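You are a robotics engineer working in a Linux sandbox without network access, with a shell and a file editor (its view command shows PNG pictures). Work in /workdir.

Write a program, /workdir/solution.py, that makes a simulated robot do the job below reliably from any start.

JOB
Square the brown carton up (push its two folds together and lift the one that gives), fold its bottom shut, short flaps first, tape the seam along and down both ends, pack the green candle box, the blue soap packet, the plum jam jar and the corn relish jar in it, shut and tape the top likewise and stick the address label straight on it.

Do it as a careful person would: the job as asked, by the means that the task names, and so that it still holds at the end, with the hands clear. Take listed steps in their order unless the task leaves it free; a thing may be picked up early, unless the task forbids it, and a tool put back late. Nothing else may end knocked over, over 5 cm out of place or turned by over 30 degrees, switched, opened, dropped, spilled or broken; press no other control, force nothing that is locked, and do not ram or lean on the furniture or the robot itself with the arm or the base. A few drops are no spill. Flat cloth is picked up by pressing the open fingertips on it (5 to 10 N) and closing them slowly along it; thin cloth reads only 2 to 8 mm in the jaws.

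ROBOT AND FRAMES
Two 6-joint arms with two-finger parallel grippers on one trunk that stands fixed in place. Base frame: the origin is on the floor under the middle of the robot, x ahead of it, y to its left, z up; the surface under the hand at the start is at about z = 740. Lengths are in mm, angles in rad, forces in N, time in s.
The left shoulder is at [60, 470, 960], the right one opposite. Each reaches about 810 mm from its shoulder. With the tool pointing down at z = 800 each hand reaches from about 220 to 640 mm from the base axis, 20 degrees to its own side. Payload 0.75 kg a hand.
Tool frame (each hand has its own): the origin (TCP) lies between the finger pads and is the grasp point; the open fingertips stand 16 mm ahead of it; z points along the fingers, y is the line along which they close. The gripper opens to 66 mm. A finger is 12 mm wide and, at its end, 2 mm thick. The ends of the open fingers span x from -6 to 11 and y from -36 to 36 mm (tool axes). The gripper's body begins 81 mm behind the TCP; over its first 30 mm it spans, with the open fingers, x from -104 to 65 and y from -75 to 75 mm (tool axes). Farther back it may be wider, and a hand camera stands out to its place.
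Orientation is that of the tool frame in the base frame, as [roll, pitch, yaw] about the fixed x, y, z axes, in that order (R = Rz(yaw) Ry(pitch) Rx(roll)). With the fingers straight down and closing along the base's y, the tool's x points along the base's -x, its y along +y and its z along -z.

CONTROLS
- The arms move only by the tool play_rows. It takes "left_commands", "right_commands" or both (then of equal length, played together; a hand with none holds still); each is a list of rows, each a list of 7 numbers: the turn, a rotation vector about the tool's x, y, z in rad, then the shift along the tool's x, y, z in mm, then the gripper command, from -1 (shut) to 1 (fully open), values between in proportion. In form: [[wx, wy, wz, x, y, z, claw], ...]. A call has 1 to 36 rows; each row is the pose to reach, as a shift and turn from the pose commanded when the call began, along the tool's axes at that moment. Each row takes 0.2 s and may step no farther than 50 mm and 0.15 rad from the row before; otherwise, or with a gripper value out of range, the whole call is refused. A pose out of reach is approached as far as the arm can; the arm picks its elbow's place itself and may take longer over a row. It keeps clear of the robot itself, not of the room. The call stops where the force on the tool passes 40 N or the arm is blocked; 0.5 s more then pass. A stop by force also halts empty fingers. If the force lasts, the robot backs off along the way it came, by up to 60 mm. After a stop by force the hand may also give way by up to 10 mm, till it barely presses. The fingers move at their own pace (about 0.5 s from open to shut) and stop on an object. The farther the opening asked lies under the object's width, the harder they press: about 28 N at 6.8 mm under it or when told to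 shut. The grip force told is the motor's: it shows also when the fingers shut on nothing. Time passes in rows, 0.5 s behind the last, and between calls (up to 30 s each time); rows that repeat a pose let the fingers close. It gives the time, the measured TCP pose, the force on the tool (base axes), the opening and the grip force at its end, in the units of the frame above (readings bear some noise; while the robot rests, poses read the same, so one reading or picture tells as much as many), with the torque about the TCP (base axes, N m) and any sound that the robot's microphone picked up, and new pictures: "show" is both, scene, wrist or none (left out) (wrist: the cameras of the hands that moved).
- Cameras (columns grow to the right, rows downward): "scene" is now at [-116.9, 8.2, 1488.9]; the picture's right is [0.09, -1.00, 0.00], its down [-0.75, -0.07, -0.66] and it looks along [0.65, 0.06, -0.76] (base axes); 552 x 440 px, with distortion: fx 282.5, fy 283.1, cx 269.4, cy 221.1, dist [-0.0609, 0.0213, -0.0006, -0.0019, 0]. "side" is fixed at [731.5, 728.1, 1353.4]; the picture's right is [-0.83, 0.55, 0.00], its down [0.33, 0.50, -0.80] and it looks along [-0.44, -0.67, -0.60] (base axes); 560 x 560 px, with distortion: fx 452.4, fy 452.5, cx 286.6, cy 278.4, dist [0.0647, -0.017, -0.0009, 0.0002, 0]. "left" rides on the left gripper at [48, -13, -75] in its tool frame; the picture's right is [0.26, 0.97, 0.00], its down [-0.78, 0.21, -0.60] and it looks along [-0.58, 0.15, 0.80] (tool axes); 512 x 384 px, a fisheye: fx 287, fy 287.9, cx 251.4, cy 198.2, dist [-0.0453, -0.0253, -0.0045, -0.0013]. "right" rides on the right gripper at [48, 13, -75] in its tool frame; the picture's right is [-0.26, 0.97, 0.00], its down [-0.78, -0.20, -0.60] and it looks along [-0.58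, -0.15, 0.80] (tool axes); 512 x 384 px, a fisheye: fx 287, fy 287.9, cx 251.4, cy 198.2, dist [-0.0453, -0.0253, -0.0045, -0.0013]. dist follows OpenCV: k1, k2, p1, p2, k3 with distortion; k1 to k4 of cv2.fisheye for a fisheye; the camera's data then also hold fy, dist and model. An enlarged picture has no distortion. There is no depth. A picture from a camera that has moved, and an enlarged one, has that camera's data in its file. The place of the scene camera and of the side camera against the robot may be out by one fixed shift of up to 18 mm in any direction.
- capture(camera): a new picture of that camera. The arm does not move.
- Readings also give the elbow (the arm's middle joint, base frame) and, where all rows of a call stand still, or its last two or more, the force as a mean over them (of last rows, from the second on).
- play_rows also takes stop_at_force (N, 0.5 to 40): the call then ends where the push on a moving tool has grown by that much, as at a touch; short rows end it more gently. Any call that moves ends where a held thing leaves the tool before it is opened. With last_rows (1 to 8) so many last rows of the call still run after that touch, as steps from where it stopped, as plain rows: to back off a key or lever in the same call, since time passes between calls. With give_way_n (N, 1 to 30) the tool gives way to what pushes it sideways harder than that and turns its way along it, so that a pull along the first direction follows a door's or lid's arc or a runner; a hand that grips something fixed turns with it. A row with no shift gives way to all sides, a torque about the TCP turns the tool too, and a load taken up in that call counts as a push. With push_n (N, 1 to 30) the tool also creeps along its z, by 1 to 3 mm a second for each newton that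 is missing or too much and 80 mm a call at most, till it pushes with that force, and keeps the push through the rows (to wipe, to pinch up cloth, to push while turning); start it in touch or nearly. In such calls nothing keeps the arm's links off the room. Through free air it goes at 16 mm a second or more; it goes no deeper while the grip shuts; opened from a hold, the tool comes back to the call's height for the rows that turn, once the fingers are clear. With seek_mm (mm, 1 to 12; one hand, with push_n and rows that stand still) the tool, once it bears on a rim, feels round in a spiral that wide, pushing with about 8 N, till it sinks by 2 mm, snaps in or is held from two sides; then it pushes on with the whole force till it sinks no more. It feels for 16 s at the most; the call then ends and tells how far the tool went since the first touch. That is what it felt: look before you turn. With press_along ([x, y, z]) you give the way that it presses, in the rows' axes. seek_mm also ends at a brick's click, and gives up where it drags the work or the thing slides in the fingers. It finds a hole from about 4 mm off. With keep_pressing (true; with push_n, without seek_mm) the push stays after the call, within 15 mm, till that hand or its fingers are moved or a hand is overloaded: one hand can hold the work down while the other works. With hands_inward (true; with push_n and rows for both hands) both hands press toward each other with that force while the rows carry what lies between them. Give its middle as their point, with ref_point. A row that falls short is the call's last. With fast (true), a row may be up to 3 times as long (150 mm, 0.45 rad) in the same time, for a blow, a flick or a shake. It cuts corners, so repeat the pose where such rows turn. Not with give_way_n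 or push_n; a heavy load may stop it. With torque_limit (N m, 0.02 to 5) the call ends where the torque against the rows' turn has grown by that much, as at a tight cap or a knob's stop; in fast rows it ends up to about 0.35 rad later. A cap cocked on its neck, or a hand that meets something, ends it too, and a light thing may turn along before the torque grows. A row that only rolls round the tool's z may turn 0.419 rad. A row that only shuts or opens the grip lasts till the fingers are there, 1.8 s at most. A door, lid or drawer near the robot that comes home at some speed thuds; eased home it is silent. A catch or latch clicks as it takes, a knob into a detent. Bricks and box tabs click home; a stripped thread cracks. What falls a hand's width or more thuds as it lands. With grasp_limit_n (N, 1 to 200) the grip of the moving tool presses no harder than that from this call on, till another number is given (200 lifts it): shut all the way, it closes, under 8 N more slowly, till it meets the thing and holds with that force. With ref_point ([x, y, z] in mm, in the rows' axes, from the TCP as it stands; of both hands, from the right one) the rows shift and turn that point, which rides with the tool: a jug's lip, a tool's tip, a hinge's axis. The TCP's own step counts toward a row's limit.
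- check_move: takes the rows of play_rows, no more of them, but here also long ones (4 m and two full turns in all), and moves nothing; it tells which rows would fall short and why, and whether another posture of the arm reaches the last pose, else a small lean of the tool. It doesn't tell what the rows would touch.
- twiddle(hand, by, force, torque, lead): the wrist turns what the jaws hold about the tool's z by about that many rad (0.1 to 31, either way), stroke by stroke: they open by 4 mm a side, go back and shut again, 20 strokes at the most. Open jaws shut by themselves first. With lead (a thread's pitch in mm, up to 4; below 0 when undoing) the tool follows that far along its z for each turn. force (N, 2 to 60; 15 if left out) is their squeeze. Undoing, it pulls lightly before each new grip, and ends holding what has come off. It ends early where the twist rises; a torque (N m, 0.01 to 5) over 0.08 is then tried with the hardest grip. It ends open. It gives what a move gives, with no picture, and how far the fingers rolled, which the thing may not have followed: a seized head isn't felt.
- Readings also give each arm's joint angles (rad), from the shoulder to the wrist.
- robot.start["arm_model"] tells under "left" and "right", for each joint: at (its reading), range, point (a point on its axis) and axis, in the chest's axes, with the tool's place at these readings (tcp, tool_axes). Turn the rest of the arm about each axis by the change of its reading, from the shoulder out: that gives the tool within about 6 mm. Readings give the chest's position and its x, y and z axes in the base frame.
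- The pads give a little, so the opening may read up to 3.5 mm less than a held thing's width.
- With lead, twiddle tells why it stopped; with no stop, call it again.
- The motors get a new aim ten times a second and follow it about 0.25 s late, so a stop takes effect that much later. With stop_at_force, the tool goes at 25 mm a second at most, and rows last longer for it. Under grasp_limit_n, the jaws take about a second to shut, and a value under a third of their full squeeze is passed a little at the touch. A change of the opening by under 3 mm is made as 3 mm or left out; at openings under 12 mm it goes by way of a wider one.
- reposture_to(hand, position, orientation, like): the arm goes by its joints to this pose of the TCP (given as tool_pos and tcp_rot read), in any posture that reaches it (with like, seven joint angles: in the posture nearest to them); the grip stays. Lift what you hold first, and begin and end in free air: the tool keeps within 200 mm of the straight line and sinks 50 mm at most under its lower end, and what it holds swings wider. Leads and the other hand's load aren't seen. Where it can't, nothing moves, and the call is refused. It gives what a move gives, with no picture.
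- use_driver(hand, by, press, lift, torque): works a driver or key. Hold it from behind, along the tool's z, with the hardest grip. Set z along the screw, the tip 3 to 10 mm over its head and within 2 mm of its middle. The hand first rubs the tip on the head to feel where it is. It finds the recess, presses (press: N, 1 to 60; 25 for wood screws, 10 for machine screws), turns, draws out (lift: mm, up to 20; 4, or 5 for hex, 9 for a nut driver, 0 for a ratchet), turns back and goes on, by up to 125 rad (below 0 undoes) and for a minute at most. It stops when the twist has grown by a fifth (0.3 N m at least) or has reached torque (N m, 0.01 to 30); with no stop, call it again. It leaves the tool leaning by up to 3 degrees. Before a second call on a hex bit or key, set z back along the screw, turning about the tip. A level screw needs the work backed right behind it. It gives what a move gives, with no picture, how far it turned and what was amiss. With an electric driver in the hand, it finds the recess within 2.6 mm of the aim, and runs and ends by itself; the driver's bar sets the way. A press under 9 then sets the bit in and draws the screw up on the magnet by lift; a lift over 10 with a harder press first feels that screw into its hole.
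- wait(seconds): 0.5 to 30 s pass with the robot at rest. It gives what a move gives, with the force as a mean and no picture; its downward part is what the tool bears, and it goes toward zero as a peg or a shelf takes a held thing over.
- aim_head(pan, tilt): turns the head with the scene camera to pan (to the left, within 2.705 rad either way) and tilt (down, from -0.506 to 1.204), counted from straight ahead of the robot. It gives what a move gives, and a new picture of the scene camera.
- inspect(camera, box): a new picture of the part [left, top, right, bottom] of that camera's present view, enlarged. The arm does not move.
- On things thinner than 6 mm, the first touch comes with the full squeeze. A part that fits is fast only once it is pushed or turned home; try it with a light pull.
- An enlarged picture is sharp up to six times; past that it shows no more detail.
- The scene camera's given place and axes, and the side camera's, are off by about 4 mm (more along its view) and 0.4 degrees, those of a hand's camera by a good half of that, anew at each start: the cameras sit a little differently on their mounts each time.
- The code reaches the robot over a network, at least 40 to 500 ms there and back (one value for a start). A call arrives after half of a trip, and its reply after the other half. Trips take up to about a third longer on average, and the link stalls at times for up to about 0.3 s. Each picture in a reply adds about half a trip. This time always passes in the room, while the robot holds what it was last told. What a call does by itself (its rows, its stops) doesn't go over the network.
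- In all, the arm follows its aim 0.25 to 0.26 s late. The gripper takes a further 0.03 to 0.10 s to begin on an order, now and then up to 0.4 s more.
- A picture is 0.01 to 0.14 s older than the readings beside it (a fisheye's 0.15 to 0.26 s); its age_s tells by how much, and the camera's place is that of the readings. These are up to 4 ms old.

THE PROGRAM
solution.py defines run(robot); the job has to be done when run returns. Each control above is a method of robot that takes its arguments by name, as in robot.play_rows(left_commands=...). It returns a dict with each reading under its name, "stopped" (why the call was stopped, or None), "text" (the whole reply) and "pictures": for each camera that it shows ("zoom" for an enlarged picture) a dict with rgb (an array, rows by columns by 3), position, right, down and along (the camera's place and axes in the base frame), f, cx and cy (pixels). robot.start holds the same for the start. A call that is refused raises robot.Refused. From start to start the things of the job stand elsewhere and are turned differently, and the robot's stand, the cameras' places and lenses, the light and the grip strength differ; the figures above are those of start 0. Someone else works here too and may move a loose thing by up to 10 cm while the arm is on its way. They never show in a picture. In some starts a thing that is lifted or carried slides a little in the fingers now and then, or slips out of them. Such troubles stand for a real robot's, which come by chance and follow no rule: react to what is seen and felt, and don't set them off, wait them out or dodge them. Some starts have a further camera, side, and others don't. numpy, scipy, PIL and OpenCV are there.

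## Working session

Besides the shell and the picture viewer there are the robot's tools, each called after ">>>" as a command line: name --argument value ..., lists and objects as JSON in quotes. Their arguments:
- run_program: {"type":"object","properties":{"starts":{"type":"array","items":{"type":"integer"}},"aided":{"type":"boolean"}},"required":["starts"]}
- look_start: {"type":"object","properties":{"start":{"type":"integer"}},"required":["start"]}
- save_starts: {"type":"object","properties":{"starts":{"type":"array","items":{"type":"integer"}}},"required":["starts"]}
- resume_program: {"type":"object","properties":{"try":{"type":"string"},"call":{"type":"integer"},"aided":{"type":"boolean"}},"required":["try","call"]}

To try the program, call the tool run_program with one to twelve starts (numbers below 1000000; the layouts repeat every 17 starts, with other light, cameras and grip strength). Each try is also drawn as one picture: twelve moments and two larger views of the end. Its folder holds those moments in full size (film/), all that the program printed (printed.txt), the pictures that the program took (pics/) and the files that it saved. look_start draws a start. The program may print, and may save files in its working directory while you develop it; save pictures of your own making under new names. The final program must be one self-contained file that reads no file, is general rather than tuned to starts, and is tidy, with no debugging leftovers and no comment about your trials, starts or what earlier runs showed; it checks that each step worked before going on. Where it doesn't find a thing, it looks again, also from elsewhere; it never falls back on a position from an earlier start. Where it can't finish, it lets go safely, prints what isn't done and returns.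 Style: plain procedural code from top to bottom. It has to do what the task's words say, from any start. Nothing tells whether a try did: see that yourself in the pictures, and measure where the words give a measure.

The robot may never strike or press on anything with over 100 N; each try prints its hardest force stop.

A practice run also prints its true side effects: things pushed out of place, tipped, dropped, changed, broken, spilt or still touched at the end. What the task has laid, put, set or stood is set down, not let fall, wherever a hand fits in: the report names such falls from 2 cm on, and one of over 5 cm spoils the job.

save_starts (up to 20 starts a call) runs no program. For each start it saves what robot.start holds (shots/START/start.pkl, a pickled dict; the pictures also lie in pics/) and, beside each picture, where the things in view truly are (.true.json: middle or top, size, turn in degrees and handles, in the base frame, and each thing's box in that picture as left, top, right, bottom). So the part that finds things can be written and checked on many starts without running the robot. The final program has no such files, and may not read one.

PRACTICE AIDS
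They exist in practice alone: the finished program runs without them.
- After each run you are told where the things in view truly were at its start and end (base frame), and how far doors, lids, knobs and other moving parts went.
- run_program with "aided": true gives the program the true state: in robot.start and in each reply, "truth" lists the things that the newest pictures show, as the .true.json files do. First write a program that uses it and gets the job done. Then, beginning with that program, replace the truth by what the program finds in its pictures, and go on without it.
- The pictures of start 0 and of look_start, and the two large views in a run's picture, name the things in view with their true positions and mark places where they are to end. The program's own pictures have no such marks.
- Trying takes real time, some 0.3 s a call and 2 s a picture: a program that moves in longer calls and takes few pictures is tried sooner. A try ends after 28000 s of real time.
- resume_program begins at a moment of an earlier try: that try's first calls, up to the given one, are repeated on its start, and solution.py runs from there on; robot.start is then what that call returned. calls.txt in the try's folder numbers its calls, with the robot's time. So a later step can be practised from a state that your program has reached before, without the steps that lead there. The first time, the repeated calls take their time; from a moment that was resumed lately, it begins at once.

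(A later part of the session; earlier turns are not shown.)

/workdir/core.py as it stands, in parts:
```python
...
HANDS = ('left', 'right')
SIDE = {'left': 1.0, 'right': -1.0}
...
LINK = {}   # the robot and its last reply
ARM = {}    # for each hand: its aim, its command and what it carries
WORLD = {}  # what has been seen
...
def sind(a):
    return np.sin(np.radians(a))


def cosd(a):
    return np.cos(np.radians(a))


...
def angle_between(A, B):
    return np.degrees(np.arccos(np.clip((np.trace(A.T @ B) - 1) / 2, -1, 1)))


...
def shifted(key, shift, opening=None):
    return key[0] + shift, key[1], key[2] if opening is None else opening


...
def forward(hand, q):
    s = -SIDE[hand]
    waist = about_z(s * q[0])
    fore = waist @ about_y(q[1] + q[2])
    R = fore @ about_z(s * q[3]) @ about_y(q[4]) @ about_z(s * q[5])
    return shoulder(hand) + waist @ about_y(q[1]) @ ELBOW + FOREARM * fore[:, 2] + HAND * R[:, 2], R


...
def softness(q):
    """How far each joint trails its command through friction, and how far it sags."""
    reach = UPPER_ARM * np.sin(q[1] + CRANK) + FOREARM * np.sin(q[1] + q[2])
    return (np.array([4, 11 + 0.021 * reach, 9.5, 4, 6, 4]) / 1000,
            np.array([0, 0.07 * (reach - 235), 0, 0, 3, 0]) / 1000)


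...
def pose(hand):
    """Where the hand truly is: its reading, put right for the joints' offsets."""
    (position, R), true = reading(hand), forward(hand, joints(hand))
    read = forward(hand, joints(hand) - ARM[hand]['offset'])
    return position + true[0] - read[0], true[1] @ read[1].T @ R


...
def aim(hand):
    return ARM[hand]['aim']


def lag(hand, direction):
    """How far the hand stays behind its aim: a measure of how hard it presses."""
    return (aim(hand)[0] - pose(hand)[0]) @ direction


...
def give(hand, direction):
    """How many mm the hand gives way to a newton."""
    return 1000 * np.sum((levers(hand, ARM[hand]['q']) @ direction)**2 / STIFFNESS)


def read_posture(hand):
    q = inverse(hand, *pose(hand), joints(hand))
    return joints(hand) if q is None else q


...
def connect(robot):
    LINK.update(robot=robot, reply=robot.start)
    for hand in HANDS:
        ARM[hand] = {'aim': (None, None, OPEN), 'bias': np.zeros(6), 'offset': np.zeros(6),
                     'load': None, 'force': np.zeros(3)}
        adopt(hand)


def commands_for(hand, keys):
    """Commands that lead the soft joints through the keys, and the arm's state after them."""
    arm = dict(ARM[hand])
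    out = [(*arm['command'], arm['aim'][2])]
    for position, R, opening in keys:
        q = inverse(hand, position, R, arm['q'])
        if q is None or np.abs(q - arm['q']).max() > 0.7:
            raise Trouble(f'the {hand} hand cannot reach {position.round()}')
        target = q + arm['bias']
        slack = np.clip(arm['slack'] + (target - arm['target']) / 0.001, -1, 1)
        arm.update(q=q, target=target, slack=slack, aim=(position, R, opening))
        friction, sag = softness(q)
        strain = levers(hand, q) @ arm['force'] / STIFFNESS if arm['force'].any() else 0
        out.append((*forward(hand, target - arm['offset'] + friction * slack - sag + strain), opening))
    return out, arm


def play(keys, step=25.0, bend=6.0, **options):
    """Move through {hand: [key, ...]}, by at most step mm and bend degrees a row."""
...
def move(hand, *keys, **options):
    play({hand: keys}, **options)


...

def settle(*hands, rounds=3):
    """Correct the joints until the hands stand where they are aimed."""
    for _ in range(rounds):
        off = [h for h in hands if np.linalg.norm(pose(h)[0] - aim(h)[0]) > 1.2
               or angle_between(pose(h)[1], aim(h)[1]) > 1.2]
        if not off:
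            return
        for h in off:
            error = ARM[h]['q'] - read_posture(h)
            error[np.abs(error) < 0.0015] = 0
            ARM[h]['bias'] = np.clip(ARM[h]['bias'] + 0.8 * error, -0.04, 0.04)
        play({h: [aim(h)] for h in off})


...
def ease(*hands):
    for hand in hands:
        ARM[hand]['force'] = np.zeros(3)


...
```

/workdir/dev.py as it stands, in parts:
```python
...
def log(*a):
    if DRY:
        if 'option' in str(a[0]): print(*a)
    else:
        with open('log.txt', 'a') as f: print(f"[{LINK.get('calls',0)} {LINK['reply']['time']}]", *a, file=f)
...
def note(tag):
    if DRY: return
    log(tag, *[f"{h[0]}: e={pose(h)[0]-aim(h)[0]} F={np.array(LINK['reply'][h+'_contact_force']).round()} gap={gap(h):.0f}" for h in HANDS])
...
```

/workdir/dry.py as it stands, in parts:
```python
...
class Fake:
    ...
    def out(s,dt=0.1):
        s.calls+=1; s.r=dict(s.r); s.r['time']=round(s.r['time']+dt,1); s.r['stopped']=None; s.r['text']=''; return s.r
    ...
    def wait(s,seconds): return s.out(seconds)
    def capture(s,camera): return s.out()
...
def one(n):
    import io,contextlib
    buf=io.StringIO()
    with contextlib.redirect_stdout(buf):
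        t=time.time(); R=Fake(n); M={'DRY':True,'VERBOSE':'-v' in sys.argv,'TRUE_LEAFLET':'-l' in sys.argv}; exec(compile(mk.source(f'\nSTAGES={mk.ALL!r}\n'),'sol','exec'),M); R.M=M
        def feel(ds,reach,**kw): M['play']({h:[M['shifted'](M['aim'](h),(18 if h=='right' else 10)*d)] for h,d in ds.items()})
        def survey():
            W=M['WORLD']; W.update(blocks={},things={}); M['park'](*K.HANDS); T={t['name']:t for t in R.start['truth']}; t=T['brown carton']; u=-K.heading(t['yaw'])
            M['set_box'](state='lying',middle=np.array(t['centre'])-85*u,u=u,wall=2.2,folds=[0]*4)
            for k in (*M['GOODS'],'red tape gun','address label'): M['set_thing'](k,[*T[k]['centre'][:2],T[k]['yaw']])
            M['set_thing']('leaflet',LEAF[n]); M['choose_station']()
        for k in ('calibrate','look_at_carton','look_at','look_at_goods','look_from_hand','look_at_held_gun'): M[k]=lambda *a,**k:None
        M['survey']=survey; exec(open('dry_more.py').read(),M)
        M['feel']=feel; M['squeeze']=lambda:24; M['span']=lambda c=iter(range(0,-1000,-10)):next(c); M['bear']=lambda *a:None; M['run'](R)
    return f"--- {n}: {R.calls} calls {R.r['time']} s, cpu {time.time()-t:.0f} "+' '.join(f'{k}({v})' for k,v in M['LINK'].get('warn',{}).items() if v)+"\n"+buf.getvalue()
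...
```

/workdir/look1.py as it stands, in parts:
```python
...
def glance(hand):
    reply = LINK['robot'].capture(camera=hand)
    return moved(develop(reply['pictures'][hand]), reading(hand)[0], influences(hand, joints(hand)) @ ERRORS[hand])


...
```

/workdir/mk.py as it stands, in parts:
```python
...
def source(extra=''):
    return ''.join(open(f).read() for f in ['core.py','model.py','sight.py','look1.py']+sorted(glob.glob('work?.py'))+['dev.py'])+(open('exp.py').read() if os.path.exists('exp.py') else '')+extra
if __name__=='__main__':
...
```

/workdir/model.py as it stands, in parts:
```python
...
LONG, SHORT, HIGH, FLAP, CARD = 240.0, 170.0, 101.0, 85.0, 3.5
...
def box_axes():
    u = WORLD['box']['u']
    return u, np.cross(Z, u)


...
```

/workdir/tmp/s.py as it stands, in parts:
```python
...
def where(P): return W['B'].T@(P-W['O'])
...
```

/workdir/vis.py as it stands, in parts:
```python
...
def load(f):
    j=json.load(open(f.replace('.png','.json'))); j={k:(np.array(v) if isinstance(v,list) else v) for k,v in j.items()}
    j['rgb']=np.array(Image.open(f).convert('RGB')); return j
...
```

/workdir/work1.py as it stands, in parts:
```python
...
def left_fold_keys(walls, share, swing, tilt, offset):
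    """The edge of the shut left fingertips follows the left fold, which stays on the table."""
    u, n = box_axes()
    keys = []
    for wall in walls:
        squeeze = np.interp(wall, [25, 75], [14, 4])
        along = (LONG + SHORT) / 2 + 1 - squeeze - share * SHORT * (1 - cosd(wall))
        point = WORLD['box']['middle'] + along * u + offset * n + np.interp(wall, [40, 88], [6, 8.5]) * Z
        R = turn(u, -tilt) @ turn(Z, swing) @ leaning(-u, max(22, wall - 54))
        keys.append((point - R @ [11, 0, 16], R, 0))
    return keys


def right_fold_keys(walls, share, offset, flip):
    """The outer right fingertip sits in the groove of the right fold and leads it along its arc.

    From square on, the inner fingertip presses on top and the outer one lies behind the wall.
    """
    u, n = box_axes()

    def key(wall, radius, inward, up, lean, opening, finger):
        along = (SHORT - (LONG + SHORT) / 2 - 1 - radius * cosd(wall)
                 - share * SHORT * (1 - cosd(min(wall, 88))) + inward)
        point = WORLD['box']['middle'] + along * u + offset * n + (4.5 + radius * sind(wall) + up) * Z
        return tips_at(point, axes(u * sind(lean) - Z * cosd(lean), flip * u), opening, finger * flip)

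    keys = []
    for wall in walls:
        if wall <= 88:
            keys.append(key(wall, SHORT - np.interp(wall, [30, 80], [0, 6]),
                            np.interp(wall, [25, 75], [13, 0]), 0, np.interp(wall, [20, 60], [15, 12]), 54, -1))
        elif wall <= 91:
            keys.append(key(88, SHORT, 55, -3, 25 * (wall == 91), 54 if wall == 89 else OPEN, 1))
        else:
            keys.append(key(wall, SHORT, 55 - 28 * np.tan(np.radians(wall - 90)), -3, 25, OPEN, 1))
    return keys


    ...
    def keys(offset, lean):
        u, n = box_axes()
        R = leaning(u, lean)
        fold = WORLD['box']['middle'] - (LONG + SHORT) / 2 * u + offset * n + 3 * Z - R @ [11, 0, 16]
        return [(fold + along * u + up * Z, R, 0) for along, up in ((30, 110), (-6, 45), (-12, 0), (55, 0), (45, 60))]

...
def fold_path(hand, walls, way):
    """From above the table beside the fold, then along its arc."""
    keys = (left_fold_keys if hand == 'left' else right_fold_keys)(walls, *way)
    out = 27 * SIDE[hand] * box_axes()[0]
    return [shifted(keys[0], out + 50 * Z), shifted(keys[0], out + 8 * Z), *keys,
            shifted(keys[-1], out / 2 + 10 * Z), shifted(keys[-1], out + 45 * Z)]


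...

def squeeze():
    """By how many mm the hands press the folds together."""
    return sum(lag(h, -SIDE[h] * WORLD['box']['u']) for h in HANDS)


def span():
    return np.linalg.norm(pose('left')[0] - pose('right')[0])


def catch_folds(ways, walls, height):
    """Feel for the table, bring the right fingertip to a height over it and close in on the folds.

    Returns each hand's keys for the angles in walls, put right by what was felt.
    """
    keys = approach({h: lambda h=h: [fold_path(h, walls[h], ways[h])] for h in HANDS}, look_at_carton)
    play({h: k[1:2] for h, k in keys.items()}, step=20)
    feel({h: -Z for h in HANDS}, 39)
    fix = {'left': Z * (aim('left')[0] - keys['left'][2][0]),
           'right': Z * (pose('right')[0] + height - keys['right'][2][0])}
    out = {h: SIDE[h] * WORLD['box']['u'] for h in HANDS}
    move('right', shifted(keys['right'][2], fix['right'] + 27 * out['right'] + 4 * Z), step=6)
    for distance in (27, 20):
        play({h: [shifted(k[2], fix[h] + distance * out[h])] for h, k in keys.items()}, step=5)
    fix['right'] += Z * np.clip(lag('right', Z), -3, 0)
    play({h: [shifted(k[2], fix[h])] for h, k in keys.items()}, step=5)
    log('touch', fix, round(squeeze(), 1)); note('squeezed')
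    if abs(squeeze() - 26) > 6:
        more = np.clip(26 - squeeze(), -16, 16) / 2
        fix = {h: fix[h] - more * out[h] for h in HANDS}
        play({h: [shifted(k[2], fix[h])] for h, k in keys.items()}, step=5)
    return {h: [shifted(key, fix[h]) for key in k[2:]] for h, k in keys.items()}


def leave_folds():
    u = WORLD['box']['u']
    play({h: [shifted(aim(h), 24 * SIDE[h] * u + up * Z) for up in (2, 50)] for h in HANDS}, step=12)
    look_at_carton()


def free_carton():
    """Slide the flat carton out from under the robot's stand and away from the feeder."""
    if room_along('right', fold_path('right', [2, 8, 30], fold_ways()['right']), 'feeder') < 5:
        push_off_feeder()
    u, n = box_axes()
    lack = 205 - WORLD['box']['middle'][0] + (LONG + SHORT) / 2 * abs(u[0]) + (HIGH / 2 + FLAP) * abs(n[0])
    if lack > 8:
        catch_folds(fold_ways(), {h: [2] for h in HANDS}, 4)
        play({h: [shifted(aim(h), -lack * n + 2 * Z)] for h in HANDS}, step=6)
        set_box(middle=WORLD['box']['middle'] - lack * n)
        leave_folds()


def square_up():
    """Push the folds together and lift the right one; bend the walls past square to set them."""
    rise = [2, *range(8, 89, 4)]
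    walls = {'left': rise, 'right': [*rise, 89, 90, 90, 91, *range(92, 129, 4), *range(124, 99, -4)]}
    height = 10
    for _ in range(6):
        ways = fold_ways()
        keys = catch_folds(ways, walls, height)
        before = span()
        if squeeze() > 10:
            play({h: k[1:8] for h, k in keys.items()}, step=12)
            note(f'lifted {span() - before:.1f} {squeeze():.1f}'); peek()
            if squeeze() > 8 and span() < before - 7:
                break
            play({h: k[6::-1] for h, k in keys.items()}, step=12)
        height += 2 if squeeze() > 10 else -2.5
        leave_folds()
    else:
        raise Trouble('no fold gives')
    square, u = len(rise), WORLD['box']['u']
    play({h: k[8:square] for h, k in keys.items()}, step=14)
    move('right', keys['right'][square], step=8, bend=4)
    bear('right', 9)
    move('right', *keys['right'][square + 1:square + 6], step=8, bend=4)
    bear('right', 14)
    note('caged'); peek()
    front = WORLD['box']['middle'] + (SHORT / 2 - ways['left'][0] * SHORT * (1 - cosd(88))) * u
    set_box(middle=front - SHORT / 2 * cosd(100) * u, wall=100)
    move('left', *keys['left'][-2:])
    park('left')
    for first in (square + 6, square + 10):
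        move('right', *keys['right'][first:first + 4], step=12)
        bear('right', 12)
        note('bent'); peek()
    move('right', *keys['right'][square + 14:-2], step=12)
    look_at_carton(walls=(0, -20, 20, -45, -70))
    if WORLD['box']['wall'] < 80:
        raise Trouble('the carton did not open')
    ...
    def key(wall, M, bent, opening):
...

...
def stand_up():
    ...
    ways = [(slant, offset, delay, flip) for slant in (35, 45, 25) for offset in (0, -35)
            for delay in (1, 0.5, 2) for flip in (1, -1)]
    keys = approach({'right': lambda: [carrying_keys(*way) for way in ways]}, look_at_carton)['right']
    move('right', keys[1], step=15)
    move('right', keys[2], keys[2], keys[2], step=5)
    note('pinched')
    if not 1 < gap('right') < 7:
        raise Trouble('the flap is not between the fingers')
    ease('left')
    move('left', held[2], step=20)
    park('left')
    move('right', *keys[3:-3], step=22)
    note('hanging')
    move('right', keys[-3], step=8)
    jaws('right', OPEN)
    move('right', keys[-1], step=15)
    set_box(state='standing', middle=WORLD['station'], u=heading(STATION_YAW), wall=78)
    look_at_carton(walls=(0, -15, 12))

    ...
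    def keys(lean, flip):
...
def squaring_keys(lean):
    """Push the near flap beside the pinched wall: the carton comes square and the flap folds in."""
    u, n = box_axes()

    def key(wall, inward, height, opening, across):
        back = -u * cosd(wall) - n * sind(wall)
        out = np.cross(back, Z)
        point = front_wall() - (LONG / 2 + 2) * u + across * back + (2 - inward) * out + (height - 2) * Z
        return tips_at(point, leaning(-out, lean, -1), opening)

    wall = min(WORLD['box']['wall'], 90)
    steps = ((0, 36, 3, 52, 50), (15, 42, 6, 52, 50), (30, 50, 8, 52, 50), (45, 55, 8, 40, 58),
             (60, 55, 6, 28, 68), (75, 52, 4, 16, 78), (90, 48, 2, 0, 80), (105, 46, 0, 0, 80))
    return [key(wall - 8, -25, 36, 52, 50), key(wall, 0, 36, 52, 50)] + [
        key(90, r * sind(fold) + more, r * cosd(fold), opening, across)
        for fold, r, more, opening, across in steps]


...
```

```bash
cd /workdir && export OMP_NUM_THREADS=1 && python3 - <<'E'
s=open('core.py').read()
a=s.index('def settle('); b=s.index('def feel(')
s=s[:a]+'''def settle(*hands):
    """Correct the joints until the hands stand where they are aimed.

    What a joint is off after it has turned back is half put down to its friction.
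    """
    before = {h: ARM[h]['slack'] for h in hands}
    for _ in range(3):
        off = [h for h in hands if np.linalg.norm(pose(h)[0] - aim(h)[0]) > 1.6
               or angle_between(pose(h)[1], aim(h)[1]) > 1.2]
        if not off:
            return
        for hand in off:
            arm, error = ARM[hand], ARM[hand]['q'] - read_posture(hand)
            error[np.abs(error) < 0.0015] = 0
            share, before[hand] = np.where(arm['slack'] * before[hand] < 0, 0.5, 0.05), arm['slack']
            bias = np.clip(arm['bias'] + (1 - share) * error, -0.04, 0.04)
            arm.update(friction=np.clip(arm['friction'] + share * error * arm['slack'] / softness(arm['q'])[0], 0.4, 1.5),
                       bias=bias, target=arm['q'] + bias, slack=np.where(error, np.sign(error), arm['slack']))
        play({h: [aim(h)] for h in off})


'''+s[b:]
s=s.replace("'load': None, 'force': np.zeros(3)}","'friction': np.array([1, 1, 0.8, 1, 0.9, 1]), 'load': None, 'force': np.zeros(3)}")
s=s.replace("""        out.append((*forward(hand, target - arm['offset'] + friction * slack - sag + strain), opening))""","""        lead = arm['friction'] * friction * slack - sag + strain
        out.append((*forward(hand, target - arm['offset'] + lead), opening))""")
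open('core.py','w').write(s)

s=open('look1.py').read()
s=s.replace("    reply = LINK['robot'].capture(camera=hand)\n","    LINK['reply'] = LINK['robot'].wait(seconds=0.5)\n    reply = LINK['robot'].capture(camera=hand)\n")
open('look1.py','w').write(s)

s=open('work1.py').read()
s=s.replace("""        squeeze = np.interp(wall, [25, 75], [14, 4])
        along = (LONG + SHORT) / 2 + 1 - squeeze - share * SHORT * (1 - cosd(wall))""","""        along = (LONG + SHORT) / 2 + 1 - share * SHORT * (1 - cosd(wall))""")
s=s.replace("""[0, 6]),
                            np.interp(wall, [25, 75], [13, 0]), 0, np.interp""","""[0, 6]), 0, 0,
                            np.interp""")
s=s.replace("out = 27 * SIDE[hand] * box_axes()[0]","out = 15 * SIDE[hand] * box_axes()[0]").replace("shifted(keys[-1], out / 2 + 10 * Z), shifted(keys[-1], out + 45 * Z)]","shifted(keys[-1], 0.7 * out + 10 * Z), shifted(keys[-1], 1.6 * out + 45 * Z)]")
a=s.index('def squeeze():'); b=s.index('def span')
s=s[:a]+'''def squeeze():
    """With how many newtons the hands press the folds together."""
    inward = {h: -SIDE[h] * WORLD['box']['u'] for h in HANDS}
    return (ARM['left']['force'] @ inward['left']
            + sum(lag(h, inward[h]) for h in HANDS) / sum(give(h, inward[h]) for h in HANDS))


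def press_folds(force):
    for hand in HANDS:
        ARM[hand]['force'] = -force * SIDE[hand] * WORLD['box']['u']


'''+s[b:]
a=s.index("    move('right', shifted(keys['right'][2], fix['right'] + 27"); b=s.index("    return {h: [shifted(key, fix[h])")
s=s[:a]+'''    move('right', shifted(keys['right'][2], fix['right'] + 15 * out['right'] + 4 * Z), step=6)
    for distance in (15, 8):
        play({h: [shifted(k[2], fix[h] + distance * out[h])] for h, k in keys.items()}, step=5)
    fix['right'] += Z * np.clip(lag('right', Z), -3, 0)
    for force in (0, 6, 13):
        press_folds(force)
        play({h: [shifted(k[2], fix[h])] for h, k in keys.items()}, step=5)
    log('touch', fix['left'][2].round(1), fix['right'][2].round(1), round(squeeze(), 1)); note('squeezed')
    more = np.clip(sum(lag(h, out[h]) for h in HANDS), -12, 12) / 2
    if abs(more) > 2:
        fix = {h: fix[h] - more * out[h] for h in HANDS}
        play({h: [shifted(k[2], fix[h])] for h, k in keys.items()}, step=5)
'''+s[b:]
s=s.replace("""    u = WORLD['box']['u']
    play({h: [shifted(aim(h), 24 * SIDE[h] * u + up * Z)""","""    u = WORLD['box']['u']
    ease(*HANDS)
    play({h: [shifted(aim(h), 14 * SIDE[h] * u + up * Z)""")
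s=s.replace("""        play({h: [shifted(aim(h), -lack * n + 2 * Z)] for h in HANDS}, step=6)""","""        press_folds(9)
        play({h: [shifted(aim(h), -lack * n + 2 * Z)] for h in HANDS}, step=6)""")
s=s.replace("if squeeze() > 10:","if squeeze() > 5:").replace("if squeeze() > 8 and span() < before - 7:","if squeeze() > 4 and span() < before - 7:").replace("height += 2 if squeeze() > 10 else -2.5","height += 2 if squeeze() > 5 else -2.5")
s=s.replace("""    play({h: k[8:square] for h, k in keys.items()}, step=14)
""","""    for force, first, last in ((11, 8, 12), (7, 12, 17), (3, 17, square)):
        press_folds(force)
        play({h: k[first:last] for h, k in keys.items()}, step=14)
    ease('right')
""").replace("""    move('left', *keys['left'][-2:])
""","""    ease('left')
    move('left', *keys['left'][-2:])
""")
a=s.index("    steps = ((0, 36, 3"); b=s.index("        key(90, r * sind(fold)")
s=s[:a]+'''    steps = ((0, 66, 3, 60, 53), (15, 66, 5, 60, 53), (30, 64, 6, 54, 56), (45, 60, 6, 44, 61),
             (60, 56, 5, 28, 68), (75, 52, 4, 16, 78), (90, 48, 2, 0, 80), (105, 46, 0, 0, 80))
    return [key(wall - 8, -25, 64, 60, 53), key(wall, 0, 64, 60, 53)] + [
'''+s[b:]
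open('work1.py','w').write(s)
s=open('dry.py').read().replace("M['squeeze']=lambda:24","M['squeeze']=lambda:12; M['press_folds']=lambda f:None"); open('dry.py','w').write(s)
E
python3 dry.py | sed 's/ calls.*cpu [0-9]*//'; python3 - <<'E'
import json,glob
for n in range(17):
    T={}
    for f in glob.glob(f'/workdir/shots/{n}/pics/*.true.json'):
        for t in json.load(open(f))['things']: T[t['name']]=t
    print(n,*[f"{k.split()[-2][:3]}({T[k]['centre'][0]:.0f},{T[k]['centre'][1]:.0f},{T[k]['yaw']:.0f})" for k in ('brown carton','green candle box','blue soap packet','plum jam jar','corn relish jar','red tape gun','address label') if k in T])
E
```

```text
--- 0: 309 stick_label:l(arm=-11)
   option ('right', 0, 24)
--- 1: 305 stick_label:l(arm=-11)
   option: slide blue soap packet [410. 298.] [425. 324.] [2, 20]
   option ('right', 0, 24)
--- 2: 312 stick_label:l(arm=-12)
   option: slide corn relish jar [377. 233.] [348.  225.2] [5, 5]
   option: slide blue soap packet [468. 209.] [489.2 230.2] [-9, 20]
   option ('right', 0, 24)
--- 3: 312 pack_all:l7(carton=-41,relish=-4) stick_label:l(arm=-11)
   option: slide corn relish jar [305. 205.] [305. 275.] [-26, 11]
   option: slide blue soap packet [410. 198.] [340. 198.] [-36, 2]
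   option ('right', 0, 24)
--- 4: 319 stick_label:l(arm=-11)
   option: slide corn relish jar [223. 235.] [230.8 264. ] [4, 11]
   option ('right', 0, 24)
--- 5: 311 stick_label:l(arm=-11)
   option ('right', 0, 24)
--- 6: 327 clear_goods:l(relish=-1) pack_all:l7(carton=-12) stick_label:r(stand=-18) stick_label:l(arm=-12)
   option: slide corn relish jar [242. 206.] [263.2 227.2] [-8, -2]
   option: slide blue soap packet [327. 176.] [362.  236.6] [-6, 20]
   option ('right', 0, 24)
--- 7: 298 stick_label:l(arm=-11)
   option ('right', 0, 24)
--- 8: 314 stick_label:l(arm=-11)
   option: slide corn relish jar [398. 206.] [433.  266.6] [2, 34]
   option ('right', 0, 24)
--- 9: 320 pack_all:l7(carton=-17) stick_label:l(arm=-11)
   option: slide corn relish jar [360. 135.] [489.9 210. ] [-39, 13]
   option: slide blue soap packet [472. 110.] [365.9 216.1] [-68, 11]
   option ('right', 0, 24)
--- 10: 319 clear_goods:r(feeder=-17) pack_all:l5(carton=-13) stick_label:l(arm=-12)
   option: slide green candle box [422. 253.] [422. 283.] [3, 29]
   option: slide corn relish jar [340. 148.] [375.  208.6] [-12, 5]
   option ('right', 0, 34)
TROUBLE in stick_label the left hand cannot reach [450. -31. 939.] ['stick_label:1894', 'move:286', 'play:256', 'commands_for:240']
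--- 11: 322 clear_goods:r(feeder=-17) free_carton:l(relish=-1) stick_label:r(stand=-28) stick_label:l(arm=-12)
   option: slide corn relish jar [273. 312.] [273. 362.] [-3, 12]
   option ('right', 0, 24)
--- 12: 304 stick_label:l(arm=-11)
   option: slide corn relish jar [279. 276.] [279. 386.] [8, 48]
   option ('right', 0, 24)
--- 13: 311 stick_label:l(arm=-11)
   option: slide plum jam jar [478. 327.] [386.1 418.9] [4, 70]
   option ('left', 50, 24)
--- 14: 319 pack_all:l8(jam=-1) stick_label:l(arm=-11)
   option: slide corn relish jar [335. 171.] [464.9 246. ] [-6, 29]
   option ('right', 0, 24)
--- 15: 319 stick_label:r(stand=-30) stick_label:l(arm=-12)
   option: slide corn relish jar [274. 252.] [360.9 275.3] [-10, 23]
   option ('right', 0, 24)
--- 16: 296 turn_over:r(table=-21,feeder=-7) stick_label:l(arm=-11)
   option ('right', 50, 24)
0 bro(330,102,-85) can(404,404,-83) soa(418,279,7) jam(293,464,-162) rel(319,370,-106) tap(596,426,-77) add(419,-360,-74)
1 bro(415,105,-90) can(333,484,-99) soa(410,298,-4) jam(335,375,77) rel(324,295,-175) tap(550,406,-82) add(495,-300,-90)
2 bro(426,11,-86) can(463,357,-48) soa(468,209,14) jam(332,316,-75) rel(377,233,-95) tap(609,350,-82) add(472,-403,-129)
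3 bro(415,5,-90) can(415,325,98) soa(410,198,-4) jam(311,368,159) rel(305,205,-90) tap(550,306,-82) add(495,-400,-90)
4 bro(339,39,-77) can(309,364,-99) soa(314,245,4) jam(228,348,45) rel(223,235,-61) add(408,-361,-88)
5 bro(315,105,-90) can(301,426,119) soa(302,311,-111) jam(205,405,-90) rel(205,305,-90) tap(450,406,-82) add(395,-300,-90)
6 bro(306,-20,-93) can(287,407,162) soa(327,176,84) jam(253,296,9) rel(242,206,-81) tap(498,318,-81) add(434,-411,-126)
7 bro(403,64,-90) can(413,453,-109) soa(441,319,-40) jam(288,420,-90) rel(305,323,-60) tap(586,428,-95) add(471,-297,-98)
8 bro(447,-31,-68) can(499,329,-92) soa(513,203,61) jam(382,314,-113) rel(398,206,-77) tap(654,310,-82) add(656,-368,-80)
9 bro(466,-82,-109) can(473,333,-102) soa(472,110,-12) jam(369,322,-14) rel(360,135,38) add(574,-412,-79)
10 bro(458,-57,-93) can(422,253,-20) soa(459,398,127) jam(347,357,126) rel(340,148,-83) tap(620,272,-94) add(463,-422,-121)
11 bro(322,52,-80) can(359,437,-92) soa(363,340,-1) jam(282,440,-179) rel(273,312,-25) tap(517,445,-100) add(407,-308,-123)
12 bro(393,115,-89) can(403,466,85) soa(370,341,16) jam(307,489,-89) rel(279,276,-155) tap(551,402,-88) add(428,-322,-59)
13 bro(468,83,-109) can(461,463,-77) soa(373,302,78) jam(478,327,92) rel(337,486,129) add(430,-314,-68)
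14 bro(348,-29,-78) can(390,375,84) soa(288,239,179) jam(315,392,-75) rel(335,171,-80) add(536,-420,-112)
15 bro(345,48,-75) can(300,455,-8) soa(450,298,-113) jam(313,335,-75) rel(274,252,-113) tap(586,379,-81) add(401,-343,-126)
16 bro(359,124,-88) can(450,439,-88) soa(396,326,16) jam(299,486,-104) rel(288,373,111) add(448,-246,-77)
```

```bash
cd /workdir && ls && wc -l *.py && cat stages.txt
```

```text
core.py
dev.py
dry.py
dry_more.py
lib2.py
look1.py
mk.py
model.py
old
pics
runs
shots
sight.py
solution.py
stages.txt
start0
tmp
vis.py
work1.py
work2.py
work3.py
work4.py
   530 core.py
   105 dev.py
    61 dry.py
     0 dry_more.py
   324 lib2.py
   222 look1.py
    17 mk.py
    57 model.py
   238 sight.py
  1965 solution.py
    26 vis.py
   397 work1.py
   164 work2.py
   203 work3.py
    84 work4.py
  4393 total
survey
calibrate
clear_goods
free_carton
square_up
stand_up
fold_bottom_short_flaps
turn_for_taping
fold_long_flaps
take_gun
tape_seam
put_gun_back
turn_over
turn_for_taping()
spread_flaps
pack_all
shut_top
take_gun()
tape_seam()
put_gun_back()
stick_label
```

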